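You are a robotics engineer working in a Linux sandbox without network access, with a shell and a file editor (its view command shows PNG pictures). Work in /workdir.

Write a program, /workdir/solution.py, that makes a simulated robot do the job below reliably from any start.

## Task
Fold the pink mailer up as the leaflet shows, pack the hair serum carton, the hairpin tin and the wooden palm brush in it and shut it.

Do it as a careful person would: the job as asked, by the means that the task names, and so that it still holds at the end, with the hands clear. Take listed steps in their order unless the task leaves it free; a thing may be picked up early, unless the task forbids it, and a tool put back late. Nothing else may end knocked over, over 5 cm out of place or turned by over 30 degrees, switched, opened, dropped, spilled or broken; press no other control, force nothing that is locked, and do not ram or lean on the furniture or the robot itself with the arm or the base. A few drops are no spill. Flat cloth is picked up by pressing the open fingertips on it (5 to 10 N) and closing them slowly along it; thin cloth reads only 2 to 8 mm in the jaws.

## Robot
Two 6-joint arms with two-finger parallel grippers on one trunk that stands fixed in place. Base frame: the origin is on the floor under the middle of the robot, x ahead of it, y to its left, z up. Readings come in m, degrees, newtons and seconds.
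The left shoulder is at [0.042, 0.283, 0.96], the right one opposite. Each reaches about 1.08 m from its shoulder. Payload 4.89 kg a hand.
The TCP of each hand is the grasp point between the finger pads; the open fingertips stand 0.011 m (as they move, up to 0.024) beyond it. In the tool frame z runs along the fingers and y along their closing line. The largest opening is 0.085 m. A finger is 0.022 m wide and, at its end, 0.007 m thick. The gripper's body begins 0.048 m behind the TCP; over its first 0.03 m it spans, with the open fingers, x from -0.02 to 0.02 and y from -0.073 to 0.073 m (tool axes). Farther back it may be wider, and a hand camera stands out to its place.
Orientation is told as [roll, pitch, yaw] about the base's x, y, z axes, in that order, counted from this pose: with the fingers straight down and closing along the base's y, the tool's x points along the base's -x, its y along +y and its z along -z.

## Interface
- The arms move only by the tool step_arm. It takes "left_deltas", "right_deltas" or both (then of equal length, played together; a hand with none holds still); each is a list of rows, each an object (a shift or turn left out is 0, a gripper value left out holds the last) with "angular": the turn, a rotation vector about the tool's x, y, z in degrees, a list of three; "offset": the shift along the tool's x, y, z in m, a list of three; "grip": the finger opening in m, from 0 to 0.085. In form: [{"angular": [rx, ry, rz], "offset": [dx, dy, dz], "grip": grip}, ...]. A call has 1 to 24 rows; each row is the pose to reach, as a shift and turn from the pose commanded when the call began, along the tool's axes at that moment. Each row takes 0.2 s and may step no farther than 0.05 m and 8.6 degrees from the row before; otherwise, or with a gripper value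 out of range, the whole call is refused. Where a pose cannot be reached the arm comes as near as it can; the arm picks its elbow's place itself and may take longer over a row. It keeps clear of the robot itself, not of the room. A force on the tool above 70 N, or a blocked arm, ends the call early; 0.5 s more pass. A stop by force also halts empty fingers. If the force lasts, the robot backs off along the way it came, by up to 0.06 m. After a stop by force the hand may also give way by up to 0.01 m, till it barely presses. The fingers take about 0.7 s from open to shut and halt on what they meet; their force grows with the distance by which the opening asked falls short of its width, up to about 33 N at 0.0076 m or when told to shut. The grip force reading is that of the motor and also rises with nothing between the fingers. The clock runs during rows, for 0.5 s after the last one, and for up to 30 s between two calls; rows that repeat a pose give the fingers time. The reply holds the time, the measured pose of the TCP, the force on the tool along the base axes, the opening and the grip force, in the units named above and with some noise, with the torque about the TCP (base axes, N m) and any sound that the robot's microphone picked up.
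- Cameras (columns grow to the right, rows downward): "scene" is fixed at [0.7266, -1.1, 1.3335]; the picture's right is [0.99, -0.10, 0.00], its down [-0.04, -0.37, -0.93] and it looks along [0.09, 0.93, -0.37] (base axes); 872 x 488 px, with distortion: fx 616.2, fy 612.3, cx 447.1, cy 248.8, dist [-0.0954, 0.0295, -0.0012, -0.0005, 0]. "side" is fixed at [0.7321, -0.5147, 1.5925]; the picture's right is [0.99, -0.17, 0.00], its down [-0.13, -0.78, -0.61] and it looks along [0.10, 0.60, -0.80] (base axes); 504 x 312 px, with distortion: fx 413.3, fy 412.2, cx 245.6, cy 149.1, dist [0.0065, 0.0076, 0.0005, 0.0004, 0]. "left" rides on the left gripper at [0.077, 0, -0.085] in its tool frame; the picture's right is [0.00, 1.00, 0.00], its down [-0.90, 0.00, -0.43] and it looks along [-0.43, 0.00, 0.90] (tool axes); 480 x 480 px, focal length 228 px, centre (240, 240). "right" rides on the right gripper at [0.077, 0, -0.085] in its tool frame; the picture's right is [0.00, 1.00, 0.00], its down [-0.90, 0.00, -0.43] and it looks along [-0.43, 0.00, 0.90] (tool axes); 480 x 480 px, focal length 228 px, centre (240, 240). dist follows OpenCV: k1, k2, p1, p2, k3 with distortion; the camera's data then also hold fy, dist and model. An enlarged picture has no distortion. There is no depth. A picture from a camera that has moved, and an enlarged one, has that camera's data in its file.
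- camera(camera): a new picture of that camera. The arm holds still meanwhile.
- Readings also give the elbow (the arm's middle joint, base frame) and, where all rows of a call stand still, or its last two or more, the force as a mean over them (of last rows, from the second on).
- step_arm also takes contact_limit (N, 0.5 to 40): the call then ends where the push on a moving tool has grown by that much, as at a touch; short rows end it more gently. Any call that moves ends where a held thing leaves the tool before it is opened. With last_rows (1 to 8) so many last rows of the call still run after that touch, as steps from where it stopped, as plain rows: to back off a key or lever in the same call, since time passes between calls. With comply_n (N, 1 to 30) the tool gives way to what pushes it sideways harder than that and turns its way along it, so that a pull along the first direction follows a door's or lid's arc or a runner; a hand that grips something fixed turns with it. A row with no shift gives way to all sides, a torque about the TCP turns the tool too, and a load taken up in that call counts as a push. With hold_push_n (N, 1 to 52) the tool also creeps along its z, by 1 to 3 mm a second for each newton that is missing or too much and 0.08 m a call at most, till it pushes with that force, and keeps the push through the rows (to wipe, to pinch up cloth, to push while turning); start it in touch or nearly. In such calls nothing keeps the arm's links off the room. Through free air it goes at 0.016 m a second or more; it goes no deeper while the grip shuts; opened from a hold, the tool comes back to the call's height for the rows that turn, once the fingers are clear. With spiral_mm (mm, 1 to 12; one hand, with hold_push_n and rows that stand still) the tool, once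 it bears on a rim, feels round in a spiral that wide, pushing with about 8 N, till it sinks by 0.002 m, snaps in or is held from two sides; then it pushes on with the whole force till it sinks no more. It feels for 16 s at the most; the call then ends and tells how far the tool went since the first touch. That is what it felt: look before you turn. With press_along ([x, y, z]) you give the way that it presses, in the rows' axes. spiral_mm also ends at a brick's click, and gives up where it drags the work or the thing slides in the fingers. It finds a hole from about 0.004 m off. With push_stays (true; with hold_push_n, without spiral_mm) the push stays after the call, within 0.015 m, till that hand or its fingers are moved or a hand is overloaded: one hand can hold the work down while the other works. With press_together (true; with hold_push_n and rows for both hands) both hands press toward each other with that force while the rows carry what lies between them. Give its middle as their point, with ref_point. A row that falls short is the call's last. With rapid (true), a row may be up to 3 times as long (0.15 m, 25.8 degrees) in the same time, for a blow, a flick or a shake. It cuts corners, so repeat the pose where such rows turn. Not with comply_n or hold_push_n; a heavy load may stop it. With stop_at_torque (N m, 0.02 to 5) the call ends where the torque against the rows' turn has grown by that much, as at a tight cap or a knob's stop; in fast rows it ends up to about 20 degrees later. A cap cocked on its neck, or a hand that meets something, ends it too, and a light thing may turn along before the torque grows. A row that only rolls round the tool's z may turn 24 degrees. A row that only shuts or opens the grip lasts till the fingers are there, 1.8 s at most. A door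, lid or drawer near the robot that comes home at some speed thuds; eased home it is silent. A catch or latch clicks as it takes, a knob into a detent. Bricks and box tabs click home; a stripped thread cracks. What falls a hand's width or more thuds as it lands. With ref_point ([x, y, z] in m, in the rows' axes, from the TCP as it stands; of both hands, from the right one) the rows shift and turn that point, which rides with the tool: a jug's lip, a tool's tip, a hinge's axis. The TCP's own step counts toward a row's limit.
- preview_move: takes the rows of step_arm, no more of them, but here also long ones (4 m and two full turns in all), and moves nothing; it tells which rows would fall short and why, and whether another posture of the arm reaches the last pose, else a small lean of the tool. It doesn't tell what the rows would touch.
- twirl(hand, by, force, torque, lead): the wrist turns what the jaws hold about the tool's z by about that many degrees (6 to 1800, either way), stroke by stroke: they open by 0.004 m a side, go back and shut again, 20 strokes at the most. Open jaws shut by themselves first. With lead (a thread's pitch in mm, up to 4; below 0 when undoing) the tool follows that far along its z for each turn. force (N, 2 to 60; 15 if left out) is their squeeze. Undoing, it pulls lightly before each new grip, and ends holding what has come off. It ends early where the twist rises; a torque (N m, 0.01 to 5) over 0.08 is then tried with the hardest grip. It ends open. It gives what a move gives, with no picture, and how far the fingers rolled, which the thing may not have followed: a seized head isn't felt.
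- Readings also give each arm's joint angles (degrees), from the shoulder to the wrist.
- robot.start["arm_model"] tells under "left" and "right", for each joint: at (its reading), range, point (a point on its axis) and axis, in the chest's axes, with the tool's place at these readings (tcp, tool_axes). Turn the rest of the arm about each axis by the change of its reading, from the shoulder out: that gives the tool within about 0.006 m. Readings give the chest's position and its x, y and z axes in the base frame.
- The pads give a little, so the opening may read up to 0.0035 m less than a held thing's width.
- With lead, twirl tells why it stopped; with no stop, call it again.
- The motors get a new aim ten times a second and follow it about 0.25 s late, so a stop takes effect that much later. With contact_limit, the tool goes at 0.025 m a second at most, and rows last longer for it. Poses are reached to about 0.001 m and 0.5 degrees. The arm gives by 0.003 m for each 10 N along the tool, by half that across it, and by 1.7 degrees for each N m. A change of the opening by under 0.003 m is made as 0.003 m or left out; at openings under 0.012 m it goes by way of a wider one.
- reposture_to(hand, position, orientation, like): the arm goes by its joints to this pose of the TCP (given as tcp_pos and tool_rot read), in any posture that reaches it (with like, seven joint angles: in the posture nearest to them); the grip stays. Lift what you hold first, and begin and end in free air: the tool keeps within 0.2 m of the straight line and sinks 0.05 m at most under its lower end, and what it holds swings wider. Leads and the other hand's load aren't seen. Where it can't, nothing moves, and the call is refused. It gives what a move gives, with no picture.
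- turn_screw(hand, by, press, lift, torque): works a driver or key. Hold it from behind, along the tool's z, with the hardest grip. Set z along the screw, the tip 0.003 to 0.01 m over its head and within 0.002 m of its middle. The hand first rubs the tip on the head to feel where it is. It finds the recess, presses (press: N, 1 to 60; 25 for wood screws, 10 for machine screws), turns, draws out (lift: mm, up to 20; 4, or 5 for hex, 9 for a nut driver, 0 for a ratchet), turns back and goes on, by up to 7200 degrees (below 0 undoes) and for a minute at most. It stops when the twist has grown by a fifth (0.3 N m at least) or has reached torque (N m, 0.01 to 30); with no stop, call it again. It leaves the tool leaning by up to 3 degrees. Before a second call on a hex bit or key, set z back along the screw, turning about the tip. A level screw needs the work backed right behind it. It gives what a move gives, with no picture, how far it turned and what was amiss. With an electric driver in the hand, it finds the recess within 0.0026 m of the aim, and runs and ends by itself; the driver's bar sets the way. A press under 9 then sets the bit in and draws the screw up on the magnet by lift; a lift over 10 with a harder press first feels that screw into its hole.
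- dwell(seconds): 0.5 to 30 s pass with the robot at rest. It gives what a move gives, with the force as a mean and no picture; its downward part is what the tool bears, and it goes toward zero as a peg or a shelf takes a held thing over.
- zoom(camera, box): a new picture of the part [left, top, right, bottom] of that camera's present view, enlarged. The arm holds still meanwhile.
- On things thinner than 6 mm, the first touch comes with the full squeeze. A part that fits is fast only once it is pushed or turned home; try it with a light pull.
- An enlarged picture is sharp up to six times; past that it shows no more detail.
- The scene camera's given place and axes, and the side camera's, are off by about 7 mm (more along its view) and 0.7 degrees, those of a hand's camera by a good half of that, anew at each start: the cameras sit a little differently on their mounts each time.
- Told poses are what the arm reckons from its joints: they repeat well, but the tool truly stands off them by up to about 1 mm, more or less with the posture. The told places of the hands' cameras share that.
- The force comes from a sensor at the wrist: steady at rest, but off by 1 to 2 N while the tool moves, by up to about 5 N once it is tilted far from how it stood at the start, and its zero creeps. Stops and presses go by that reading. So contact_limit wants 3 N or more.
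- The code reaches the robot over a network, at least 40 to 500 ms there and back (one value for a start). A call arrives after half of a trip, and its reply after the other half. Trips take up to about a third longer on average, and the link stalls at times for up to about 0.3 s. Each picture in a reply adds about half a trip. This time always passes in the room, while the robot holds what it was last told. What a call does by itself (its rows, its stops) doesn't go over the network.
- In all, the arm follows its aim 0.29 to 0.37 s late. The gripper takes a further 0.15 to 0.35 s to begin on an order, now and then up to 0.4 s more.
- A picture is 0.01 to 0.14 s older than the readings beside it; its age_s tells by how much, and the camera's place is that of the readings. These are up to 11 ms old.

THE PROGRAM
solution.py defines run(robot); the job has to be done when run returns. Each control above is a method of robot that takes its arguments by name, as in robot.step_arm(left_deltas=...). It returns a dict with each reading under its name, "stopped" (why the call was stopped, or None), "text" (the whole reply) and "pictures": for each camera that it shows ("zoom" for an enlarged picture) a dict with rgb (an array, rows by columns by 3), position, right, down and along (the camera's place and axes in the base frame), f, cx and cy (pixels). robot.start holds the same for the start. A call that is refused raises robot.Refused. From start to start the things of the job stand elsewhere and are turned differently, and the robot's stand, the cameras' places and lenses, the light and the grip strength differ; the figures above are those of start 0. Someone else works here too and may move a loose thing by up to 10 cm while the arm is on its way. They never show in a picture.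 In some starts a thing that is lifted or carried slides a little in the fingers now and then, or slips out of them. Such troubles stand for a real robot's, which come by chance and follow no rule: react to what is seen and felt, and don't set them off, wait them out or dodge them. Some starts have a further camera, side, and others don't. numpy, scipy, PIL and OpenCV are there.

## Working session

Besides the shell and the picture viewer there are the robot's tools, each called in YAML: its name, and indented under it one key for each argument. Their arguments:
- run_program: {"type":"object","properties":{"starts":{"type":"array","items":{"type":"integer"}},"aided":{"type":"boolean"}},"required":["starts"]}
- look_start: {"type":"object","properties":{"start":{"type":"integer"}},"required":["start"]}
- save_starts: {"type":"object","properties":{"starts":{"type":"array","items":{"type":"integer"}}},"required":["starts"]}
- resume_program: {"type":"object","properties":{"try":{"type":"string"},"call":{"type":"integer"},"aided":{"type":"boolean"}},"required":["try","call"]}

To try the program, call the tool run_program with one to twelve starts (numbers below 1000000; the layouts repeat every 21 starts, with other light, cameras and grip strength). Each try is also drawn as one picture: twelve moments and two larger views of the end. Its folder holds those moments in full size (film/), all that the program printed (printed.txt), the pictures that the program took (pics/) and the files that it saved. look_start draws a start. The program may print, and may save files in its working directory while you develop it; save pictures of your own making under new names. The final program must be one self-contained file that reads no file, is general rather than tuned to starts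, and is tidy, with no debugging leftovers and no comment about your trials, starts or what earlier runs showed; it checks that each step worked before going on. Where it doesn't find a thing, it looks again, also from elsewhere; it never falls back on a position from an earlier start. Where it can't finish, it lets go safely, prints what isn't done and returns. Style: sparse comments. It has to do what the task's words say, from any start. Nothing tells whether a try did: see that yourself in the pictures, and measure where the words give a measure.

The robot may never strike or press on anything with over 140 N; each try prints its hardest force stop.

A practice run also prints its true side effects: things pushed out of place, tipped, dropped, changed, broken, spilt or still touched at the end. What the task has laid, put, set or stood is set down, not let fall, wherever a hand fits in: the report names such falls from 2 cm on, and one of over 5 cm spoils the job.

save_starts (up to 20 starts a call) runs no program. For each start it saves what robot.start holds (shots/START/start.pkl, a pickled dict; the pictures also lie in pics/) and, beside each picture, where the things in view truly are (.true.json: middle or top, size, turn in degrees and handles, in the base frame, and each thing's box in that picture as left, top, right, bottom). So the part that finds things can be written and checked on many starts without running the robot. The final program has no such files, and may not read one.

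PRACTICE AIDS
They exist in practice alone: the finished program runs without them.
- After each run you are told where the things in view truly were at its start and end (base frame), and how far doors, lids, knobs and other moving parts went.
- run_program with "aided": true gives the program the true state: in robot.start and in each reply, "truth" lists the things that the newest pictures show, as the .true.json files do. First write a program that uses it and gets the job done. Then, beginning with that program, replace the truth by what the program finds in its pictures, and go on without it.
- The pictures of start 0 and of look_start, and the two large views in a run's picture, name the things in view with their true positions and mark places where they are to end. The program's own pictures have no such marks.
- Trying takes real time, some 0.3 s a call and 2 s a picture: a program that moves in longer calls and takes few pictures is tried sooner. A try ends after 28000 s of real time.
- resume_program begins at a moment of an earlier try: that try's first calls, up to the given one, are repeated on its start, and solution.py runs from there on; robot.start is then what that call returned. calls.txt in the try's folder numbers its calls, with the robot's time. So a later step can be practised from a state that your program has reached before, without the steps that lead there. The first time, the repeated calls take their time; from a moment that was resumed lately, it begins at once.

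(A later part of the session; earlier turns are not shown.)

```bash
cd /workdir && cat src/a_head.py src/c_arms.py
```

```text
"""Folds the pink mailer, packs the carton, the tin and the brush in it, and shuts it."""
import cv2
import numpy as np
from scipy.ndimage import map_coordinates
from scipy.spatial.transform import Rotation

X, Y, Z = np.eye(3)
DOWN = np.diag([-1.0, 1.0, -1.0])
SIDE = {'left': 1, 'right': -1}
OTHER = {'left': 'right', 'right': 'left'}
TABLE = 0.74
CARD = 0.003


class Setback(Exception):
    """A step went wrong in a way that may be worth another try."""


class GiveUp(Exception):
    """The job can't go on."""


def unit(v):
    return np.asarray(v, float) / np.linalg.norm(v)


def rot(axis, degrees):
    return cv2.Rodrigues(unit(axis) * np.radians(degrees))[0]


def sind(a):
    return np.sin(np.radians(a))


def cosd(a):
    return np.cos(np.radians(a))


def wrap(a, period=360):
    return (a + period / 2) % period - period / 2


def lerp(x, xs, values):
    return np.array([np.interp(x, xs, column) for column in np.array(values, float).T])


def tool(z, y):
    z = unit(z)
    y = unit(y - z * (y @ z))
    return np.column_stack([np.cross(y, z), y, z])


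# ---- Moving. A pose is (position, orientation, opening); an opening of None keeps the last.

def reach(opening):
    """How far the fingertips stand beyond the TCP."""
    return 0.0237 + np.sqrt(0.057 ** 2 - (opening / 2 - 0.0065) ** 2) - np.sqrt(0.057 ** 2 - 0.0065 ** 2)


def shifted(pose, by):
    return pose[0] + by, pose[1], pose[2]


def opened(pose, opening):
    return pose[0], pose[1], opening


def looking(target, lean, heading, roll, distance):
    """The pose from which the hand's camera has the target in its view, clear of the fingers."""
    R = rot(Z, heading) @ rot(Y, -lean) @ rot(Z, roll) @ DOWN
    return target - R @ [0.077 - 0.2 * distance, 0, 0.98 * distance - 0.085], R, 0.085


def wrist(hand, pose):
    """Where the wrist has to be, counted from the arm's mount."""
    return pose[0] - 0.24 * pose[1][:, 2] - [0.06, 0.42 * SIDE[hand], 0.96]


def stretch(hand, pose):
    return np.linalg.norm(wrist(hand, pose))


def within(hand, pose):
    """A pose on the way, drawn in at the same height if the arm wouldn't reach it."""
    x, y, z = wrist(hand, pose)
    share = min(1, np.sqrt(0.912 ** 2 - z ** 2) / np.hypot(x, y))
    return shifted(pose, (share - 1) * np.array([x, y, 0]))


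class Frame:
    """The mailer's own axes (u, v, up), from the middle of its base."""

    def __init__(self, x, y, yaw):
        self.origin, self.yaw, self.axes = np.array([x, y, TABLE]), yaw, rot(Z, yaw)

    def point(self, q):
        return self.origin + self.axes @ q

    def tips(self, q, R, opening=0.0, offset=(0, 0, 0)):
        """Puts the point at offset (tool axes, from the middle of the fingertips) on q."""
        R = self.axes @ R
        return self.point(q) - R @ (np.array(offset) + reach(opening) * Z), R, opening

    def pushing(self, q, normal, R):
        """Shut fingertips over q, their leading corner on the plane through q that they push along normal."""
        return self.tips(q - normal * (0.011 * abs(R[:, 0] @ normal) + 0.007 * abs(R[:, 1] @ normal)), R)


class Arms:
    def __init__(self, robot):
        self.robot, self.reply, self.heard = robot, robot.start, ''
        self.aim = {hand: self.pose(hand) for hand in SIDE}

    def pose(self, hand):
        R = Rotation.from_euler('xyz', self.reply[hand + '_tool_rot'], degrees=True).as_matrix() @ DOWN
        return np.array(self.reply[hand + '_tcp_pos']), R, None

    def force(self, hand):
        return np.array(self.reply[hand + '_ft_force'])

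    def width(self, hand):
        return self.reply[hand + '_grip_width']

    def settle(self, hand):
        """At rest in free air the hand is where it is aimed; stops and releases let the two drift apart."""
        if np.linalg.norm(self.pose(hand)[0] - self.aim[hand][0]) > 0.001:
            self.aim[hand] = self.pose(hand)

    def dwell(self, seconds):
        self.reply = self.robot.dwell(seconds=seconds)

    def move(self, hand, *poses, step=0.04, turn=8.0, hold=0, laden=False, **options):
        """Goes through the poses; True if a contact_limit ended the move."""
        rows, last = [], self.aim[hand]
        for p, R, opening in poses:
            spin = Rotation.from_matrix(last[1].T @ R).as_rotvec()
            count = int(max(np.linalg.norm(p - last[0]) / step, np.degrees(np.linalg.norm(spin)) / turn) - 1e-6) + 1
            rows += [(last[0] + k * (p - last[0]), last[1] @ cv2.Rodrigues(k * spin)[0], opening)
                     for k in np.arange(1, count + 1) / count]
            last = p, R
        rows += rows[-1:] * hold
        restarts = 0
        while rows:
            (p0, R0, _), borne = self.aim[hand], self.force(OTHER[hand])
            deltas = [{'offset': (R0.T @ (p - p0)).tolist(),
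                       'angular': Rotation.from_matrix(R0.T @ R).as_rotvec(degrees=True).tolist(),
                       **({} if opening is None else {'grip': float(np.clip(opening, 0, 0.085))})}
                      for p, R, opening in rows[:24]]
            self.reply = self.robot.step_arm(**{hand + '_deltas': deltas}, **options)
            self.heard += ''.join(line for line in self.reply['text'].splitlines() if line.startswith('heard'))
            stop, short = self.reply['stopped'], 'out of reach' in self.reply['text']
            self.aim[hand] = self.pose(hand) if stop or short else rows[len(deltas) - 1]
            if short:
                raise Setback(f'the {hand} arm fell short')
            if not stop:
                rows = rows[24:]
            elif 'was blocked' in stop:
                raise GiveUp(f'the {hand} arm is blocked')
            elif 'held thing left' in stop and not laden and restarts < 8:
                restarts += 1
                self.renew(OTHER[hand], borne)
                rows = rows[int(stop.split('row ')[1].split()[0]) - 1:]
                self.move(hand, rows[0], step=step, turn=turn)
            elif 'contact_limit' in options and 'held thing left' not in stop:
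                return True
            else:
                raise Setback(f'the {hand} arm stopped: {stop}')
        return False

    def renew(self, hand, borne):
        """A stop makes the resting hand give way too; this takes up its push again."""
        if np.linalg.norm(self.force(hand) - borne) > 5:
            goal, self.aim[hand] = opened(self.aim[hand], None), self.pose(hand)
            self.move(hand, goal, step=0.003, hold=1)

    def press(self, hand, way, rest, force, limit):
        """Creeps along way, limit at most, till the push exceeds the reading rest by force; True if it does."""
        start, gone = self.aim[hand], 0.0
        while (missing := force - (rest - self.force(hand)) @ way) > 0 and gone < limit:
            gone += np.clip(missing / 2500, 0.002, 0.004)
            self.move(hand, shifted(start, gone * way), hold=2)
        return missing <= 0
```

```bash
cd /workdir && sed -n 312,472p src/d_job.py
```

```text
            keys = [0, 45, 90, 135]
            z = unit(lerp(angle, keys, [(-0.15, 1, 0), (-0.32, 1, 0.1), (-0.35, 1, -0.15), (-0.45, 0.5, -1)]))
            x = lerp(angle, keys, [(0, 0, -1), (0.7, 0, -0.7), (1, 0, 0), (1, 0, 0)])
            r, v = lerp(angle, keys, [(0.056, -0.074), (0.056, -0.074), (0.05, -0.074), (0.045, -0.06)])
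            return F.pushing([0.0515, v, 0.0015] + r * along - 0.0015 * normal, normal, tool(z, np.cross(z, x)))

        self.move('left', F.tips([-0.01, 0, 0.14], DOWN, 0.05), hold=1)
        self.confirm('left')
        self.move('left', holder(0.008, 0), holder(0.008, 20))
        self.move('left', holder(-0.011, 20), step=0.003, hold=2)
        self.move('right', (np.array([0.5, -0.1, 0.92]), rot(Y, -45) @ DOWN, 0.0))
        way_in = [-0.09, 0, 0.06], [-0.08, 0, -0.02], [0, 0, -0.02], [0, 0, 0]
        self.move('right', *(shifted(wall(0), by) for by in way_in), step=0.03)
        self.expect({'back': 86, 'left back ear': -28, 'right back ear': -28, 'lid': -37})
        self.move('right', *map(wall, range(5, 171, 5)), hold=2)
        self.arms.dwell(8 + 6 * self.tries)
        self.move('right', *map(wall, range(170, 69, -10)), shifted(wall(70), [-0.1, -0.03, 0]),
                  (np.array([0.5, -0.15, 0.95]), DOWN, None))
        self.move('left', holder(0.01, 20), holder(0.01, 5), holder(0.14, 5), step=0.02)
        self.look('left')
        self.check('back', 74, 108)

    def fold_ears(self, hand):
        s, other, goal = SIDE[hand], OTHER[hand], (0.7, 0.21, 0)
        if not self.is_at(*goal, 0.02):
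            self.let_go('right')
            self.park('right')
            self.swing(goal, 25)
            self.look('right')
            if not self.is_at(*goal, 0.02):
                raise Setback('the mailer slipped')
        if not self.holds[other]:
            self.let_go(hand)
            self.move(hand, self.frame.tips([0, 0.24 * s, 0.16], DOWN))
            self.move(other, self.frame.tips([-0.05, -0.12 * s, 0.16], DOWN))
            self.hold_front(other)
        F = self.frame
        out = F.axes @ (s * Y)

        def ear(end, angle, r=0.036, back=0.0):
            inward = -end * X
            along, normal = s * Y * cosd(angle) + inward * sind(angle), inward * cosd(angle) - s * Y * sind(angle)
            R = rot(X, -55 * s) @ rot(Z, 90 * s + 25 * s * end * np.interp(angle, [50, 100], [1, 0])) @ DOWN
            return F.pushing([end * 0.0515, s * 0.095, 0.0185] + r * along - 0.0015 * normal - back * inward, normal, R)

        names = {-1: hand + ' front ear', 1: hand + ' back ear'}
        for end, name in names.items():
            if self.box[name] < 78:
                ready = ear(end, 0, 0.028, 0.045)
                self.move(hand, shifted(ready, 0.07 * out + 0.1 * Z), shifted(ready, 0.05 * out + 0.005 * Z), ready)
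                self.move(hand, ear(end, 0, 0.032), *(ear(end, a) for a in range(10, 161, 10)),
                          step=0.01, hold=6 + 15 * self.tries)
                self.move(hand, ear(end, 120), ear(end, 90), shifted(ear(end, 90), 0.09 * out + 0.03 * Z), step=0.02)
                self.expect({name: 88})
        self.move(hand, shifted(self.arms.aim[hand], 0.08 * Z))
        self.look(hand)
        for name in names.values():
            self.check(name, 76, 112)

    def fold_side(self, hand):
        """Outer wall up, over the ears, inner wall down, till its tab clicks into the base."""
        s, other, first = SIDE[hand], OTHER[hand], not self.latched
        if self.box[hand + ' outer'] > 82 and self.box[hand + ' top'] + self.box[hand + ' inner'] > 160:
            return self.note_latched(hand)
        self.hold_side(other, 0.032)
        self.let_go(hand)
        if first:
            # Pressing the clamped ears down squares the front and back walls.
            self.arms.press(other, -Z, self.arms.force(other), 35, 0.022)
            self.expect({'front': 90, 'back': 90, other + ' front ear': 90, other + ' back ear': 90})
        self.look(hand)
        F, u = self.frame, -0.022
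        upright = rot(X, 0.5 * s) @ rot(Z, -90 * s) @ DOWN

        def inner(outer, fold, r, R, u=u):
            lengths, angles = np.array([0.069, 0.007, r]), np.array([outer, outer + 10, outer + fold])
            v, z = 0.098 + lengths @ cosd(angles), 0.0015 + lengths @ sind(angles)
            normal = np.array([0, -s * sind(outer + fold), cosd(outer + fold)])
            return F.pushing([u, s * v, z] - 0.0015 * normal, normal, R)

        def jaws(outside, z, opening):
            return F.tips([0.03, s * (outside - opening / 2), z], RAKED, opening)

        edge = np.array([u, 0.24 * s, 0])
        beside = F.pushing(edge + 0.006 * s * Y, -s * Y, upright)
        self.move(hand, F.tips([u, 0.26 * s, 0.14], DOWN), shifted(beside, 0.08 * Z))
        level = self.feel(hand, beside) - 0.0002
        self.expect({f'{hand} {name}': 90 for name in ('outer', 'top', 'inner')})
        self.lift_edge(hand, F, edge, s * Y, upright, level, 9, 0.069, 60)
        # Pushed from below, with its folds still open, the strip rises as a whole.
        sweep = [(0, 60, 0.042, 20), (0, 60, 0.035, 35), *((a, 60, 0.032, 35) for a in range(10, 61, 10)),
                 (70, 60, 0.032, 25), (80, 62, 0.034, 15), (90, 65, 0.038, 5), (90, 85, 0.047, 0)]
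        self.move(hand, *(inner(*shape, rot(X, -s * tilt) @ upright) for *shape, tilt in sweep), step=0.008, hold=1)
        self.move(hand, inner(90, 85, 0.047, DOWN, -0.005), inner(90, 85, 0.047, RAKED, 0.025), step=0.01)
        self.move(hand, *(jaws(0.048 + w, 0.091, w) for w in (0.02, 0.04, 0.06)), hold=2)
        if first:
            self.move(other, (self.arms.pose(other)[0] - 0.003 * Z, self.arms.aim[other][1], None))
        self.holds[hand] = 'side'
        self.move(hand, jaws(0.108, 0.065, 0.06), jaws(0.104, 0.062, 0.048), *[jaws(0.102, 0.06, 0.036)] * 2,
                  jaws(0.102, 0.038, 0.036), step=0.004, hold=1)
        self.move(hand, *(jaws(0.1003, 0.035, w) for w in (0.03, 0.022, 0.015, 0.012)), step=0.003, hold=2)
        self.move(hand, opened(self.arms.aim[hand], 0.0), hold=3)
        if not 0.007 < self.arms.width(hand) < 0.016:
            raise Setback(f'the {hand} side wall is not between the fingers')
        self.let_go(other)
        self.move(hand, opened(self.arms.aim[hand], 0.013), hold=3)
        self.move(hand, opened(jaws(0.1003, 0.019, 0.012), None), step=0.003, hold=2)
        self.latch(hand)
        self.note_latched(hand)

    def note_latched(self, hand):
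        self.latched.add(hand)
        self.expect({f'{hand} {name}': 90 for name in ('outer', 'top', 'inner', 'front ear', 'back ear')}, loose=False)
        self.expect({'front': 90, 'back': 90}, loose=False)

    def latch(self, hand):
        """The fingers, just snug, keep the tab over its slot while the palm bears on the wall's top."""
        self.arms.heard, rest, start = '', self.arms.force(hand), self.arms.aim[hand]
        for opening in (0.0093, 0.0085, 0.01, 0.009, 0.0097):
            self.move(hand, opened(start, None), step=0.004)
            for width in (0.0, opening):
                self.move(hand, opened(start, width), hold=3)
            for force in (20, 30, 40, 48):
                self.arms.press(hand, -Z, rest, force, 0.02)
                if 'click' in self.arms.heard:
                    self.arms.press(hand, -Z, rest, 37, 0.012)
                    self.move(hand, (self.arms.pose(hand)[0] - 0.002 * Z, start[1], 0.0), hold=3)
                    return
        raise Setback(f'the {hand} tab did not click')

    # Packing.

    def find(self, name):
        for x, y, lookout, distance in ((0.81, -0.17, (0, 0, 90), 0.32), (0.81, -0.17, (25, 0, 0), 0.34),
                                        (0.78, 0.0, (20, 90, 0), 0.34), (0.8, -0.33, (15, 0, 0), 0.34)):
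            item, share = spot_good(self.view('right', np.array([x, y, TABLE]), lookout, distance), name, BOARD)
            if share > 0.35:
                return item
        raise Setback(f'the {name} is not in view')

    def pick(self, name):
        """Lifts the good, and gives how far along it from its middle it is held."""
        good, item = GOODS[name], self.find(name)

        def over(z, room, shift):
            F = Frame(item['x'], item['y'], wrap(item['yaw'] + 30, 180) - 30)
            return F.tips([0, shift, z - TABLE], ACROSS, good.width + room)

        def sight(foot, slack=0.009):
            seen, share = spot_good(self.picture('right', CLOSE), name, foot)
            if share < 0.3:
                raise Setback(f'the {name} has been moved')
            off = np.hypot(seen['x'] - item['x'], seen['y'] - item['y'])
            return seen, off < slack and abs(wrap(seen['yaw'] - item['yaw'], 180)) < 14

        for room, share in GRIPS:
            shift = share * good.length
            for _ in range(4):
                self.move('right', within('right', over(BOARD + 0.07, room, 0)), hold=1)
                item, same = sight(BOARD)
                if same:
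```

```bash
cd /workdir && cat src/b_vision.py; cat dev/peek.py; cat dev/build.py; ls; ls dev
```

```text
# ---- The mailer's shape. On the flat blank u runs from the front wall toward the lid, v to the left.

def oblong(u0, u1, v0, v1):
    return [(u0, v0), (u1, v0), (u1, v1), (u0, v1)]


class Panel:
    """A convex piece of the blank; its first corner lies on the crease that joins it to its parent."""

    def __init__(self, parent, outward, outline):
        self.parent = parent
        self.corners = np.column_stack([outline, np.zeros(len(outline))])
        self.axis = np.cross([*outward, 0], Z)
        sides = np.roll(self.corners, -1, 0) - self.corners
        lengths = np.linalg.norm(sides, axis=1)
        self.normals = np.cross(sides, Z) / lengths[:, None] * np.sign(np.cross(sides[0], sides[1])[2])
        self.offsets = (self.normals * self.corners).sum(1)
        spots = [(i, d / n) for i, n in enumerate(lengths) for d in np.arange(0.004, n - 0.003, 0.005)]
        self.rim = np.array([self.corners[i] + k * sides[i] for i, k in spots])
        self.out = self.normals[[i for i, _ in spots]]
        self.crease = np.zeros(len(spots), bool)

    def holds(self, points):
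        return (points @ self.normals.T < self.offsets).all(-1)


def blank():
    tuck = [(0.2205, 0.082), (0.265, 0.082), (0.2775, 0.0768), (0.2825, 0.064)]
    ear = np.array([(0.054, 0.095), (0.117, 0.095), (0.117, 0.118), (0.102, 0.1415), (0.054, 0.1415)])
    wing = [(0.122, 0.087), (0.214, 0.087), (0.19, 0.146), (0.166, 0.146), (0.145, 0.133), (0.128, 0.111)]
    inner = [(-0.0487, 0.174), (0.0487, 0.174), (0.0455, 0.24), (-0.0455, 0.24)]
    panels = {'base': Panel(None, (1, 0), oblong(-0.0515, 0.0515, -0.098, 0.098)),
              'front': Panel('base', (-1, 0), oblong(-0.0515, -0.12, -0.095, 0.095)),
              'back': Panel('base', (1, 0), oblong(0.0515, 0.121, -0.095, 0.095)),
              'lid': Panel('back', (1, 0), oblong(0.121, 0.2205, -0.087, 0.087)),
              'tuck': Panel('lid', (1, 0), tuck + [(u, -v) for u, v in tuck[::-1]])}
    for side, s in SIDE.items():
        for name, parent, outline in (('front ear', 'front', ear * (-1, 1)), ('back ear', 'back', ear),
                                      ('wing', 'lid', wing),
                                      ('outer', 'base', oblong(-0.0525, 0.0525, 0.098, 0.167)),
                                      ('top', side + ' outer', oblong(-0.0525, 0.0525, 0.167, 0.174)),
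                                      ('inner', side + ' top', inner)):
            panels[f'{side} {name}'] = Panel(parent, (0, s), np.array(outline) * (1, s))
    for panel in panels.values():
        if panel.parent:
            for a, b in ((panel, panels[panel.parent]), (panels[panel.parent], panel)):
                a.crease |= b.holds(a.rim + 0.001 * a.out)
    return panels


PANELS = blank()
FLAT = {name: 0.0 for name in PANELS if name != 'base'}


def placed(box):
    """Turn and shift of each panel into the base frame; box holds x, y, yaw and each crease's angle."""
    places = {'base': (rot(Z, box['yaw']), np.array([box['x'], box['y'], TABLE + CARD / 2]))}
    for name, panel in PANELS.items():
        if panel.parent:
            R, t = places[panel.parent]
            Q = rot(panel.axis, box[name])
            places[name] = (R @ Q, t + R @ (panel.corners[0] - Q @ panel.corners[0]))
    return places


def mailer_shape(box):
    return [PANELS[name].corners @ R.T + t for name, (R, t) in placed(box).items()]


def first_hit(places, eye, points):
    """How far along the rays from eye to points (1 at the points) the card is first met."""
    nearest = np.full(len(points), np.inf)
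    for name, (R, t) in places.items():
        start, rays = (eye - t) @ R, (points - eye) @ R
        k = -start[2] / np.where(np.abs(rays[:, 2]) < 1e-9, 1e-9, rays[:, 2])
        hit = (k > 0) & PANELS[name].holds(start + k[:, None] * rays)
        nearest[hit] = np.minimum(nearest[hit], k[hit])
    return nearest


# ---- Seeing.

def sample(image, pixels):
    return map_coordinates(image, [pixels[..., 1] - 0.5, pixels[..., 0] - 0.5], order=1, cval=np.nan)


def ramp(value, low, high):
    return np.clip((value - low) / (high - low), 0, 1)


def disc(size):
    return cv2.getStructuringElement(cv2.MORPH_ELLIPSE, (size, size))


class View:
    """A hand camera's picture. error is the camera's shift and turn on its mount, tint its colour cast."""

    def __init__(self, picture, camera, error, tint):
        self.camera = camera
        self.f, self.centre = picture['f'], np.array([picture['cx'], picture['cy']])
        self.told = np.array(picture['position']), np.array([picture[k] for k in ('right', 'down', 'along')]).T
        self.correct(error)
        self.rgb = cv2.GaussianBlur(picture['rgb'].astype(np.float32), (0, 0), 0.8)
        self.balance(tint)

    def correct(self, error):
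        position, axes = self.told
        self.eye, self.axes = position + axes @ error[:3], axes @ cv2.Rodrigues(error[3:])[0]

    def balance(self, tint):
        r, g, b = np.log(self.rgb + 10).transpose(2, 0, 1)
        red, blue, light = r - g - tint[0], b - g - tint[1], self.rgb.max(2)
        self.red, self.blue, self.light = red, blue, light
        self.pink = 2 * ramp(red + 0.6 * blue, -0.05, 0.33) * ramp(blue, -0.4, -0.25) - 1
        pink = ramp(self.pink, 0, 0.5)
        teal = ramp(-red, 0.15, 0.3) * ramp(-blue, -0.18, -0.1)
        yellow = ramp(-blue - red, 0.22, 0.32) * ramp(-blue, 0.36, 0.44) * ramp(red, -0.05, 0.02)
        spots = cv2.morphologyEx(r, cv2.MORPH_BLACKHAT, disc(11))
        bristles = cv2.morphologyEx(ramp(spots, 0.2, 0.35), cv2.MORPH_CLOSE, disc(21))
        bristles *= ramp(cv2.blur(red, (15, 15)), 0.06, 0.12) * ramp(-cv2.blur(blue, (15, 15)), 0.08, 0.15)
        brown = np.maximum(ramp(red, 0.17, 0.25) * ramp(-blue, 0.22, 0.32), bristles)
        brown *= 1 - cv2.morphologyEx(yellow, cv2.MORPH_CLOSE, disc(15)) * ramp(-red, -0.28, -0.2)
        wood = ramp(-blue, 0.12, 0.2) * ramp(-self.pink, 0, 0.5)
        rest = np.maximum(np.maximum(wood, pink), 0.2 * (light > 70))
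        self.evidence = {name: colour - (1 - colour) * rest
                         for name, colour in (('mailer', pink), ('carton', teal), ('tin', yellow), ('brush', brown))}

    def project(self, points):
        q = (points - self.eye) @ self.axes
        return self.centre + self.f * q[..., :2] / np.maximum(q[..., 2:], 0.01)

    def cover(self, polygons):
        mask = np.zeros(self.light.shape, np.uint8)
        for polygon in polygons:
            cv2.fillConvexPoly(mask, cv2.convexHull(np.int32(8 * self.project(polygon) - 4)), 1, shift=3)
        return mask


def overlap(views, thing, polygons):
    """Pixels that speak for the thing, less those that speak against it, within its outline."""
    total = 0.0
    for view in views:
        mask = view.cover(polygons)
        total += cv2.mean(view.evidence[thing], mask)[0] * cv2.countNonZero(mask)
    return total


def climb(score, state, steps, rounds=3):
    """Pattern search over the entries of state that steps names; the steps halve in each round."""
    best = score(state)
    for scale in 0.5 ** np.arange(rounds):
        for _ in range(12):
            before = best
            for key, step in steps.items():
                for sign in (1, -1):
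                    trial = {**state, key: state[key] + sign * scale * step}
                    value = score(trial)
                    if value > best:
                        state, best = trial, value
                        break
            if best == before:
                break
    return state


def edges(view, box):
    """Points of the card's outline where this view should show pink meeting something else."""
    places, parts = placed(box), []
    for index, (name, panel) in enumerate(PANELS.items()):
        R, t = places[name]
        rays = panel.rim - (view.eye - t) @ R
        rays /= np.linalg.norm(rays, axis=1, keepdims=True)
        along = np.cross(Z, panel.out)
        across = np.cross(along, rays)
        across *= np.sign((across * panel.out).sum(1, keepdims=True)) / np.linalg.norm(across, axis=1, keepdims=True)
        rim = panel.rim + CARD / 2 * np.where(panel.crease[:, None], across, -np.sign(rays[:, 2:]) * Z)
        cut = ~panel.crease & ((rays * panel.out).sum(1) < -0.6)
        part = (np.full(len(rim), index), rim, rim @ R.T + t, across @ R.T, along @ R.T, cut)
        parts.append([column[np.abs(rays[:, 2]) > 0.15] for column in part])
    index, local, points, outward, tangent, cut = map(np.concatenate, zip(*parts))
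    distance = np.linalg.norm(points - view.eye, axis=1)
    beyond = first_hit(places, view.eye, points + 0.005 * outward)
    pixels = view.project(points)
    keep = ((first_hit(places, view.eye, points) > 1 - 0.002 / distance)
            & (np.isinf(beyond) | cut & (beyond > 1 + 0.01 / distance))
            & ((pixels > 3) & (pixels < np.array(view.light.shape[::-1]) - 3)).all(1))
    points, pixels = points[keep], pixels[keep]
    normal = (view.project(points + 0.001 * tangent[keep]) - pixels) @ [[0, 1], [-1, 0]]
    normal /= np.linalg.norm(normal, axis=1, keepdims=True)
    normal *= 1000 * (normal * (view.project(points + 0.001 * outward[keep]) - pixels)).sum(1, keepdims=True)
    return {'index': index[keep], 'local': local[keep], 'pixels': pixels, 'normal': normal}


def match(view, edge, span):
    """Distance along each edge's normal to the nearest place where the pink ends; nan where there is none."""
    steps = np.arange(-span - 0.002, span + 0.0021, 0.0004)
    profile = sample(view.pink, edge['pixels'][:, None] + edge['normal'][:, None] * steps[:, None])
    here, after = profile[:, 5:-5], profile[:, 6:-4]
    ends = (here > 0) & (after <= 0) & (profile[:, :-10] > 0.4) & (np.minimum(profile[:, 8:-2], profile[:, 10:]) < -0.2)
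    found = np.where(ends, steps[5:-5] + 0.0004 * here / np.maximum(here - after, 1e-6), np.inf)
    best = found[np.arange(len(found)), np.abs(found).argmin(1)]
    return np.where(np.isfinite(best), best, np.nan)


def fit(views, box, slack, errors=None):
    """Moves the entries of box that slack names (with how far each may be off) onto the pictures' edges.
    With errors, a dict by camera, the cameras' mounting errors are fitted too."""
    keys, cameras = list(slack), list(errors or ())
    sigma = np.array([slack[k] for k in keys] + ([0.004] * 3 + [0.008] * 3) * len(cameras))
    prior = np.concatenate([[box[k] for k in keys], np.zeros(6 * len(cameras))])

    def unpack(z):
        values = prior + sigma * z
        for camera, error in zip(cameras, values[len(keys):].reshape(-1, 6)):
            errors[camera] = error
            for view in views:
                if view.camera == camera:
                    view.correct(error)
        return {**box, **dict(zip(keys, values))}

    def misses(z):
        R, t = map(np.array, zip(*placed(unpack(z)).values()))
        out = []
        for view, edge, shift in pairs:
            pixels = view.project((R[edge['index']] @ edge['local'][..., None])[..., 0] + t[edge['index']])
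            out.append(((pixels - edge['pixels']) * edge['normal']).sum(1) / (edge['normal'] ** 2).sum(1) - shift)
        return np.concatenate(out)

    z = np.zeros(len(sigma))
    for span in (0.012, 0.008, 0.005, 0.003, 0.002):
        now, pairs = unpack(z), []
        for view in views:
            edge = edges(view, now)
            shift = match(view, edge, span)
            found = ~np.isnan(shift)
            pairs.append((view, {k: v[found] for k, v in edge.items()}, shift[found]))
        miss = misses(z)
        J = np.column_stack([(misses(z + 1e-3 * d) - miss) / 1e-3 for d in np.eye(len(z))])
        step = np.zeros(len(z))
        for _ in range(6):
            weight = 0.003 ** -2 / (1 + ((miss + J @ step) / (span / 3)) ** 2)
            step = -np.linalg.solve(J.T * weight @ J + np.eye(len(z)), J.T * weight @ miss + z)
        z += step
    return unpack(z)


def agreement(views, box, span=0.0025):
    """Of the outline's points that aren't hidden, the shares that the pictures bear out and that they deny."""
    good = bad = 0
    for view in views:
        edge = edges(view, box)
        found = ~np.isnan(match(view, edge, span))
        inside = sample(view.evidence['mailer'], edge['pixels'] - 0.004 * edge['normal'])
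        good += found.sum()
        bad += (~found & (np.abs(inside) > 0.5)).sum()
    return good / (good + bad + 10), bad / (good + bad + 10)


def refind(views, box, loose):
    """The mailer's place and its loose creases, starting from what was expected."""
    steps = {'x': 0.008, 'y': 0.008, 'yaw': 4, **{name: 12 for name in loose}}

    def score(state):
        strayed = sum(abs(state[k] - box[k]) / steps[k] for k in steps)
        overbent = sum(max(0, -70 - state[k], state[k] - (95 if k == 'lid' else 140)) for k in loose)
        return overlap(views, 'mailer', mailer_shape(state)) - 20 * strayed - 1000 * overbent

    return fit(views, climb(score, box, steps), {'x': 0.005, 'y': 0.005, 'yaw': 2, **{name: 8 for name in loose}})


def search(views, box, loose, turns):
    """As refind, for a mailer that may lie anywhere near."""
    def score(state):
        return overlap(views, 'mailer', mailer_shape(state))

    shifts = (-0.1, -0.05, 0, 0.05, 0.1)
    starts = [max(({**box, 'x': box['x'] + dx, 'y': box['y'] + dy, 'yaw': box['yaw'] + turn}
                   for dx in shifts for dy in shifts), key=score) for turn in turns]
    starts = sorted(starts, key=score)[-4:]
    best = max((climb(score, start, {'x': 0.024, 'y': 0.024, 'yaw': 10}) for start in starts), key=score)
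    return refind(views, best, loose)


# ---- The goods.

class Good:
    """coloured: the heights between which it shows its colour; hold: the fingertips' height above its foot."""

    def __init__(self, length, width, height, corner, coloured, hold):
        self.length, self.width, self.height, self.hold = length, width, height, hold
        rim = [((length / 2 - corner[0]) * np.sign(cosd(a)) + corner[0] * cosd(a),
                (width / 2 - corner[1]) * np.sign(sind(a)) + corner[1] * sind(a)) for a in np.arange(5, 360, 10)]
        self.points = np.array([(u, v, z) for v, u in rim for z in coloured])


GOODS = {'carton': Good(0.1, 0.034, 0.018, (0, 0), (0, 0.018), 0.009),
         'tin': Good(0.071, 0.046, 0.016, (0.008, 0.008), (0.013, 0.016), 0.005),
         'brush': Good(0.087, 0.046, 0.018, (0.0435, 0.023), (0.001, 0.009), 0.0015)}


def good_shape(name, item):
    return [GOODS[name].points @ rot(Z, item['yaw']).T + [item['x'], item['y'], item['z']]]


def spot_good(view, name, foot):
    """The best place for this good on a level at height foot, and how much of it shows its colour there."""
    def score(item):
        return overlap([view], name, good_shape(name, item))

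    scale = view.f / (view.eye[2] - foot)
    glow = cv2.GaussianBlur(np.maximum(view.evidence[name], 0), (0, 0), 0.02 * scale)
    row, column = np.unravel_index(glow.argmax(), glow.shape)
    ray = view.axes @ [*(np.array([column, row]) + 0.5 - view.centre) / view.f, 1]
    x, y, _ = view.eye + ray * (foot + 0.01 - view.eye[2]) / min(ray[2], -0.1)
    starts = [{'x': x, 'y': y, 'z': foot, 'yaw': yaw} for yaw in (-60, 0, 60)]
    item = max((climb(score, start, {'x': 0.008, 'y': 0.008, 'yaw': 16}, 5) for start in starts), key=score)
    share = score(item) / max(cv2.countNonZero(view.cover(good_shape(name, item))), 200)
    return {**item, 'yaw': wrap(item['yaw'], 180)}, share
import numpy as np, cv2
def run(robot):
    T={}; ims=[]
    s=robot.start
    for h in ('left','right'): print(h, s.get(h+'_tcp_pos'), s.get(h+'_tool_rot'), s.get(h+'_ft_force'), s.get(h+'_grip_width'))
    for cam,box in (('scene',[330,170,770,416]),('right',[0,0,480,480])):
        q=robot.zoom(camera=cam,box=box); ims.append(cv2.resize(q['pictures']['zoom']['rgb'][...,::-1],(800,448) if cam=='scene' else (448,448)))
        T.update({t['name'].replace('pink mailer ',''):t for t in q.get('truth') or []})
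    cv2.imwrite('peek.png',np.hstack(ims))
    print(np.round(T['pink mailer']['centre'],4), T['pink mailer']['yaw'], ' '.join(f"{n}={t['now']:.0f}" for n,t in sorted(T.items()) if 'now' in t))
"""build.py [final | FROM RUN] [upto=N]"""
import sys, glob, pickle
src = ''.join(open(f).read() for f in sorted(glob.glob('/workdir/src/*.py')))
a = [x for x in sys.argv[1:] if '=' not in x]; o = dict(x.split('=', 1) for x in sys.argv[1:] if '=' in x)
lines = src.split('\n')
def ln(text): return next(i + 1 for i, l in enumerate(lines) if text in l)
trace = [tuple(ln(t) for t in part.split('..')) for part in o['trace'].split(';;')] if 'trace' in o else []
if a != ['final']:
    state = open(f'/workdir/runs/{a[1]}/state{a[0]}.pkl', 'rb').read() if a else None
    if state: print('resume at call', pickle.loads(state)['n'])
    src += f"\n_FROM = {a[0] if a else 0}; _UPTO = {o.get('upto', 99)}; _STATE = {state!r}\n_TRACE = {trace!r}; _CAMS = {o.get('cams', [('scene', [330, 170, 770, 416])])}; _FILTER = {o.get('filter', '').split(',')!r}\n" + open('/workdir/dev/hook.py').read()
if 'patch' in o: src += f"\n_ARG = {o.get('arg')}\n" + open('/workdir/dev/' + o['patch'] + '.py').read()
open('/workdir/solution.py', 'w').write(src)
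dev
final_063.py
final_065.py
pics
runs
shots
solution.py
src
src_057
src_062
src_065
start0
brief.sh
build.py
c1.py
chk.sh
drop.py
dry.py
e1.py
e2.py
e3.py
e4.py
e5.py
e6.py
e7.py
e8.py
fake.py
final_looks.py
hook.py
kin.py
last.sh
lib.py
lk.py
m1.py
m2.py
mk.sh
mkstate.py
mont.py
peek.py
rect.py
replay.py
s1.py
s2.py
scan.py
snap.py
sq.py
surv.py
tv.py
vis.py
```

```bash
cd /workdir && cp dev/peek.py solution.py && sed -n 100,120p runs/065_start213/calls.txt 2>/dev/null | cut -c1-200; ls runs | tail -20
```

```text
100 216.0 s step_arm
101 219.3 s step_arm
102 219.4 s zoom
103 221.4 s step_arm
104 221.5 s zoom
105 225.7 s step_arm
106 231.2 s step_arm
107 232.5 s step_arm
108 234.8 s step_arm
109 237.3 s step_arm
110 242.9 s step_arm
111 244.2 s step_arm
112 246.5 s step_arm
113 247.6 s step_arm
114 251.5 s step_arm
115 251.6 s zoom
116 253.6 s step_arm
117 253.7 s zoom
118 254.9 s step_arm
119 257.0 s step_arm
120 258.7 s step_arm
063_start206
063_start207
063_start208
063_start209
063_start210
064_start208
065_start211
065_start212
065_start213
065_start214
065_start215
065_start216
065_start217
065_start218
065_start219
065_start220
066_start213
067_start213
068_start213
069_start213
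```

resume_program:
  try: "065_start213"
  call: 109
  aided: true

```text
start 213: the program ran to its end; ended at 238 s after 2 calls; force stops 0; side effects: gift box front is still touched; picture: runs/070_start213/film.png
truly, at the start (base frame, m): pink mailer middle [0.777, 0.217, 0.741], turned -96.0 degrees; hair serum carton middle [0.814, -0.171, 0.757], turned -100.0 degrees; pink mailer inside top [0.781, 0.216, 0.743], turned -96.0 degrees; hairpin tin middle [0.73, -0.163, 0.756], turned -93.0 degrees; wooden palm brush middle [0.899, -0.179, 0.757], turned -90.0 degrees; pink mailer left front ear middle [0.705, 0.342, 0.741], turned to -0.0 degrees (shut 90.0, open 0.0); pink mailer front wall middle [0.692, 0.225, 0.741], turned to 0.0 degrees (shut 90.0, open 0.0); pink mailer left outer wall middle [0.79, 0.349, 0.741], turned to -0.0 degrees (shut 90.0, open 0.0); pink mailer left wall top middle [0.794, 0.387, 0.741], turned to -0.0 degrees (shut 90.0, open 0.0); pink mailer left inner wall middle [0.797, 0.424, 0.741], turned to -0.0 degrees (shut 90.0, open 0.0); pink mailer right front ear middle [0.681, 0.108, 0.741], turned to -0.0 degrees (shut 90.0, open 0.0); pink mailer left back ear middle [0.873, 0.326, 0.741], turned to 0.0 degrees (shut 90.0, open 0.0); goods board middle [0.814, -0.171, 0.744], turned -96.0 degrees; pink mailer back wall middle [0.863, 0.208, 0.741], turned to -0.0 degrees (shut 90.0, open 0.0); pink mailer right outer wall middle [0.764, 0.084, 0.741], turned to -0.0 degrees (shut 90.0, open 0.0); pink mailer right inner wall middle [0.757, 0.01, 0.741], turned to -0.0 degrees (shut 90.0, open 0.0)
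truly, at the end (base frame, m): pink mailer middle [0.701, 0.211, 0.742], turned -90.0 degrees; hair serum carton middle [0.814, -0.171, 0.757], turned -100.0 degrees; pink mailer inside top [0.705, 0.211, 0.743], turned -90.0 degrees; hairpin tin middle [0.73, -0.163, 0.756], turned -93.0 degrees; wooden palm brush middle [0.899, -0.179, 0.757], turned -90.0 degrees; pink mailer right back ear middle [0.769, 0.096, 0.772], turned to -26.7 degrees (shut 90.0, open 0.0); pink mailer left front ear middle [0.639, 0.327, 0.775], turned to -27.1 degrees (shut 90.0, open 0.0); pink mailer front wall middle [0.649, 0.212, 0.776], turned to 90.0 degrees (shut 90.0, open 0.0); pink mailer right lid wing middle [0.802, 0.099, 0.842], turned to 1.3 degrees (shut 90.0, open 0.0); pink mailer left outer wall middle [0.701, 0.344, 0.742], turned to 0.1 degrees (shut 90.0, open 0.0); pink mailer right outer wall middle [0.7, 0.078, 0.742], turned to 0.3 degrees (shut 90.0, open 0.0); pink mailer right wall top middle [0.7, 0.041, 0.742], turned to -0.0 degrees (shut 90.0, open 0.0); pink mailer back wall middle [0.759, 0.211, 0.775], turned to 78.4 degrees (shut 90.0, open 0.0); pink mailer right inner wall middle [0.7, 0.004, 0.742], turned to -0.0 degrees (shut 90.0, open 0.0); pink mailer left back ear middle [0.77, 0.326, 0.772], turned to -29.8 degrees (shut 90.0, open 0.0); pink mailer left wall top middle [0.701, 0.382, 0.742], turned to -0.0 degrees (shut 90.0, open 0.0)
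truly, parts that move: pink mailer left front ear turns from 90 (shut) to 0 (open) degrees: -0 at the start, -27.1 to -0 on the way, -27.1 at the end; pink mailer front wall turns from 90 (shut) to 0 (open) degrees: 0 at the start, 0 to 90 on the way, 90 at the end; pink mailer left outer wall turns from 90 (shut) to 0 (open) degrees: -0 at the start, -0 to 0.1 on the way, 0.1 at the end; pink mailer left wall top turns from 90 (shut) to 0 (open) degrees: -0 at the start, -0 to -0 on the way, -0 at the end; pink mailer left inner wall turns from 90 (shut) to 0 (open) degrees: -0 at the start, -0 to -0 on the way, -0 at the end; pink mailer right front ear turns from 90 (shut) to 0 (open) degrees: -0 at the start, -0 to 86.1 on the way, 86.1 at the end; pink mailer left back ear turns from 90 (shut) to 0 (open) degrees: 0 at the start, -29.8 to 0 on the way, -29.8 at the end; pink mailer back wall turns from 90 (shut) to 0 (open) degrees: -0 at the start, -0 to 78.6 on the way, 78.4 at the end
left [0.6489, 0.2702, 0.8013] [0.1, 24.9, 89.9] [-0.4, -0.1, 1.0] 0.0029
right [0.8113, 0.0718, 0.772] [-31.0, 48.0, -128.7] [-2.4, -0.7, 2.9] 0.0
[0.701 0.211 0.742] -90.0 back wall=78 front wall=90 left back ear=-30 left front ear=-27 left outer wall=0 left wall top=-0 right back ear=-27 right inner wall=-0 right lid wing=1 right outer wall=0 right wall top=-0
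```

resume_program:
  try: "065_start213"
  call: 111
  aided: true

```text
start 213: the program ran to its end; ended at 244 s after 2 calls; force stops 0; side effects: gift box front is still touched; gift box right back ear is still touched; picture: runs/071_start213/film.png
truly, at the start (base frame, m): pink mailer middle [0.777, 0.217, 0.741], turned -96.0 degrees; hair serum carton middle [0.814, -0.171, 0.757], turned -100.0 degrees; pink mailer inside top [0.781, 0.216, 0.743], turned -96.0 degrees; hairpin tin middle [0.73, -0.163, 0.756], turned -93.0 degrees; wooden palm brush middle [0.899, -0.179, 0.757], turned -90.0 degrees; pink mailer left front ear middle [0.705, 0.342, 0.741], turned to -0.0 degrees (shut 90.0, open 0.0); pink mailer front wall middle [0.692, 0.225, 0.741], turned to 0.0 degrees (shut 90.0, open 0.0); pink mailer left outer wall middle [0.79, 0.349, 0.741], turned to -0.0 degrees (shut 90.0, open 0.0); pink mailer left wall top middle [0.794, 0.387, 0.741], turned to -0.0 degrees (shut 90.0, open 0.0); pink mailer left inner wall middle [0.797, 0.424, 0.741], turned to -0.0 degrees (shut 90.0, open 0.0); pink mailer right front ear middle [0.681, 0.108, 0.741], turned to -0.0 degrees (shut 90.0, open 0.0); pink mailer left back ear middle [0.873, 0.326, 0.741], turned to 0.0 degrees (shut 90.0, open 0.0); goods board middle [0.814, -0.171, 0.744], turned -96.0 degrees; pink mailer back wall middle [0.863, 0.208, 0.741], turned to -0.0 degrees (shut 90.0, open 0.0); pink mailer right outer wall middle [0.764, 0.084, 0.741], turned to -0.0 degrees (shut 90.0, open 0.0); pink mailer right inner wall middle [0.757, 0.01, 0.741], turned to -0.0 degrees (shut 90.0, open 0.0)
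truly, at the end (base frame, m): pink mailer middle [0.701, 0.212, 0.742], turned -90.0 degrees; hair serum carton middle [0.814, -0.171, 0.757], turned -100.0 degrees; pink mailer inside top [0.705, 0.212, 0.743], turned -90.0 degrees; hairpin tin middle [0.73, -0.163, 0.756], turned -93.0 degrees; wooden palm brush middle [0.899, -0.179, 0.757], turned -90.0 degrees; pink mailer right back ear middle [0.751, 0.138, 0.776], turned to 154.6 degrees (shut 90.0, open 0.0); pink mailer right front ear middle [0.673, 0.115, 0.775], turned to 86.1 degrees (shut 90.0, open 0.0); pink mailer left front ear middle [0.639, 0.327, 0.775], turned to -27.1 degrees (shut 90.0, open 0.0); pink mailer front wall middle [0.65, 0.212, 0.776], turned to 89.9 degrees (shut 90.0, open 0.0); pink mailer right outer wall middle [0.702, 0.079, 0.742], turned to 0.0 degrees (shut 90.0, open 0.0); pink mailer back wall middle [0.76, 0.212, 0.775], turned to 77.3 degrees (shut 90.0, open 0.0); pink mailer right wall top middle [0.702, 0.041, 0.742], turned to -0.0 degrees (shut 90.0, open 0.0); pink mailer right lid wing middle [0.805, 0.1, 0.842], turned to 1.3 degrees (shut 90.0, open 0.0); pink mailer left outer wall middle [0.701, 0.345, 0.742], turned to 0.1 degrees (shut 90.0, open 0.0); pink mailer lid middle [0.806, 0.212, 0.842], turned to -36.4 degrees (shut 90.0, open 0.0); pink mailer right inner wall middle [0.702, 0.004, 0.742], turned to -0.0 degrees (shut 90.0, open 0.0)
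truly, parts that move: pink mailer left front ear turns from 90 (shut) to 0 (open) degrees: -0 at the start, -27.1 to -0 on the way, -27.1 at the end; pink mailer front wall turns from 90 (shut) to 0 (open) degrees: 0 at the start, 0 to 90 on the way, 89.9 at the end; pink mailer left outer wall turns from 90 (shut) to 0 (open) degrees: -0 at the start, -0 to 0.1 on the way, 0.1 at the end; pink mailer left wall top turns from 90 (shut) to 0 (open) degrees: -0 at the start, -0 to -0 on the way, -0 at the end; pink mailer left inner wall turns from 90 (shut) to 0 (open) degrees: -0 at the start, -0 to -0 on the way, -0 at the end; pink mailer right front ear turns from 90 (shut) to 0 (open) degrees: -0 at the start, -0 to 86.1 on the way, 86.1 at the end; pink mailer left back ear turns from 90 (shut) to 0 (open) degrees: 0 at the start, -29.8 to 0 on the way, -29.8 at the end; pink mailer back wall turns from 90 (shut) to 0 (open) degrees: -0 at the start, -0 to 78.6 on the way, 77.3 at the end
left [0.649, 0.2704, 0.8013] [0.0, 24.9, 90.1] [0.8, 1.0, 0.8] 0.0032
right [0.7319, 0.1299, 0.7716] [0.1, 54.8, -89.8] [-3.6, -1.1, 3.1] 0.0
[0.701 0.212 0.742] -90.0 back wall=77 front wall=90 left front ear=-27 left outer wall=0 lid=-36 right back ear=155 right front ear=86 right inner wall=-0 right lid wing=1 right outer wall=0 right wall top=-0
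```

resume_program:
  try: "065_start213"
  call: 112
  aided: true

```text
start 213: the program ran to its end; ended at 247 s after 2 calls; force stops 0; side effects: gift box front is still touched; picture: runs/072_start213/film.png
truly, at the start (base frame, m): pink mailer middle [0.777, 0.217, 0.741], turned -96.0 degrees; hair serum carton middle [0.814, -0.171, 0.757], turned -100.0 degrees; pink mailer inside top [0.781, 0.216, 0.743], turned -96.0 degrees; hairpin tin middle [0.73, -0.163, 0.756], turned -93.0 degrees; wooden palm brush middle [0.899, -0.179, 0.757], turned -90.0 degrees; pink mailer left front ear middle [0.705, 0.342, 0.741], turned to -0.0 degrees (shut 90.0, open 0.0); pink mailer front wall middle [0.692, 0.225, 0.741], turned to 0.0 degrees (shut 90.0, open 0.0); pink mailer left outer wall middle [0.79, 0.349, 0.741], turned to -0.0 degrees (shut 90.0, open 0.0); pink mailer left wall top middle [0.794, 0.387, 0.741], turned to -0.0 degrees (shut 90.0, open 0.0); pink mailer left inner wall middle [0.797, 0.424, 0.741], turned to -0.0 degrees (shut 90.0, open 0.0); pink mailer right front ear middle [0.681, 0.108, 0.741], turned to -0.0 degrees (shut 90.0, open 0.0); pink mailer left back ear middle [0.873, 0.326, 0.741], turned to 0.0 degrees (shut 90.0, open 0.0); goods board middle [0.814, -0.171, 0.744], turned -96.0 degrees; pink mailer back wall middle [0.863, 0.208, 0.741], turned to -0.0 degrees (shut 90.0, open 0.0); pink mailer right outer wall middle [0.764, 0.084, 0.741], turned to -0.0 degrees (shut 90.0, open 0.0); pink mailer right inner wall middle [0.757, 0.01, 0.741], turned to -0.0 degrees (shut 90.0, open 0.0)
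truly, at the end (base frame, m): pink mailer middle [0.701, 0.211, 0.742], turned -90.0 degrees; hair serum carton middle [0.814, -0.171, 0.757], turned -100.0 degrees; pink mailer inside top [0.705, 0.211, 0.743], turned -90.0 degrees; hairpin tin middle [0.73, -0.163, 0.756], turned -93.0 degrees; wooden palm brush middle [0.899, -0.179, 0.757], turned -90.0 degrees; pink mailer right inner wall middle [0.7, 0.003, 0.742], turned to -0.0 degrees (shut 90.0, open 0.0); pink mailer left front ear middle [0.639, 0.327, 0.775], turned to -27.1 degrees (shut 90.0, open 0.0); pink mailer front wall middle [0.649, 0.211, 0.776], turned to 90.0 degrees (shut 90.0, open 0.0); pink mailer right wall top middle [0.7, 0.04, 0.742], turned to -0.0 degrees (shut 90.0, open 0.0); pink mailer right outer wall middle [0.7, 0.078, 0.742], turned to 0.0 degrees (shut 90.0, open 0.0); pink mailer left outer wall middle [0.701, 0.344, 0.742], turned to 0.1 degrees (shut 90.0, open 0.0); pink mailer right back ear middle [0.737, 0.114, 0.779], turned to 85.1 degrees (shut 90.0, open 0.0); pink mailer right front ear middle [0.67, 0.108, 0.775], turned to 68.3 degrees (shut 90.0, open 0.0); pink mailer back wall middle [0.76, 0.211, 0.775], turned to 76.7 degrees (shut 90.0, open 0.0); pink mailer left back ear middle [0.77, 0.326, 0.771], turned to -27.6 degrees (shut 90.0, open 0.0); pink mailer right lid wing middle [0.805, 0.099, 0.841], turned to 1.3 degrees (shut 90.0, open 0.0)
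truly, parts that move: pink mailer left front ear turns from 90 (shut) to 0 (open) degrees: -0 at the start, -27.1 to -0 on the way, -27.1 at the end; pink mailer front wall turns from 90 (shut) to 0 (open) degrees: 0 at the start, 0 to 90 on the way, 90 at the end; pink mailer left outer wall turns from 90 (shut) to 0 (open) degrees: -0 at the start, -0 to 0.1 on the way, 0.1 at the end; pink mailer left wall top turns from 90 (shut) to 0 (open) degrees: -0 at the start, -0 to -0 on the way, -0 at the end; pink mailer left inner wall turns from 90 (shut) to 0 (open) degrees: -0 at the start, -0 to -0 on the way, -0 at the end; pink mailer right front ear turns from 90 (shut) to 0 (open) degrees: -0 at the start, -0 to 86.1 on the way, 68.3 at the end; pink mailer left back ear turns from 90 (shut) to 0 (open) degrees: 0 at the start, -29.8 to 0 on the way, -27.6 at the end; pink mailer back wall turns from 90 (shut) to 0 (open) degrees: -0 at the start, -0 to 78.6 on the way, 76.7 at the end
left [0.6489, 0.2702, 0.8012] [0.1, 24.9, 89.9] [-0.4, 0.1, 1.2] 0.0029
right [0.7176, 0.0018, 0.8013] [-7.0, 55.0, -98.5] [-2.4, -0.1, 2.3] 0.0
[0.701 0.211 0.742] -90.0 back wall=77 front wall=90 left back ear=-28 left front ear=-27 left outer wall=0 right back ear=85 right front ear=68 right inner wall=-0 right lid wing=1 right outer wall=0 right wall top=-0
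```

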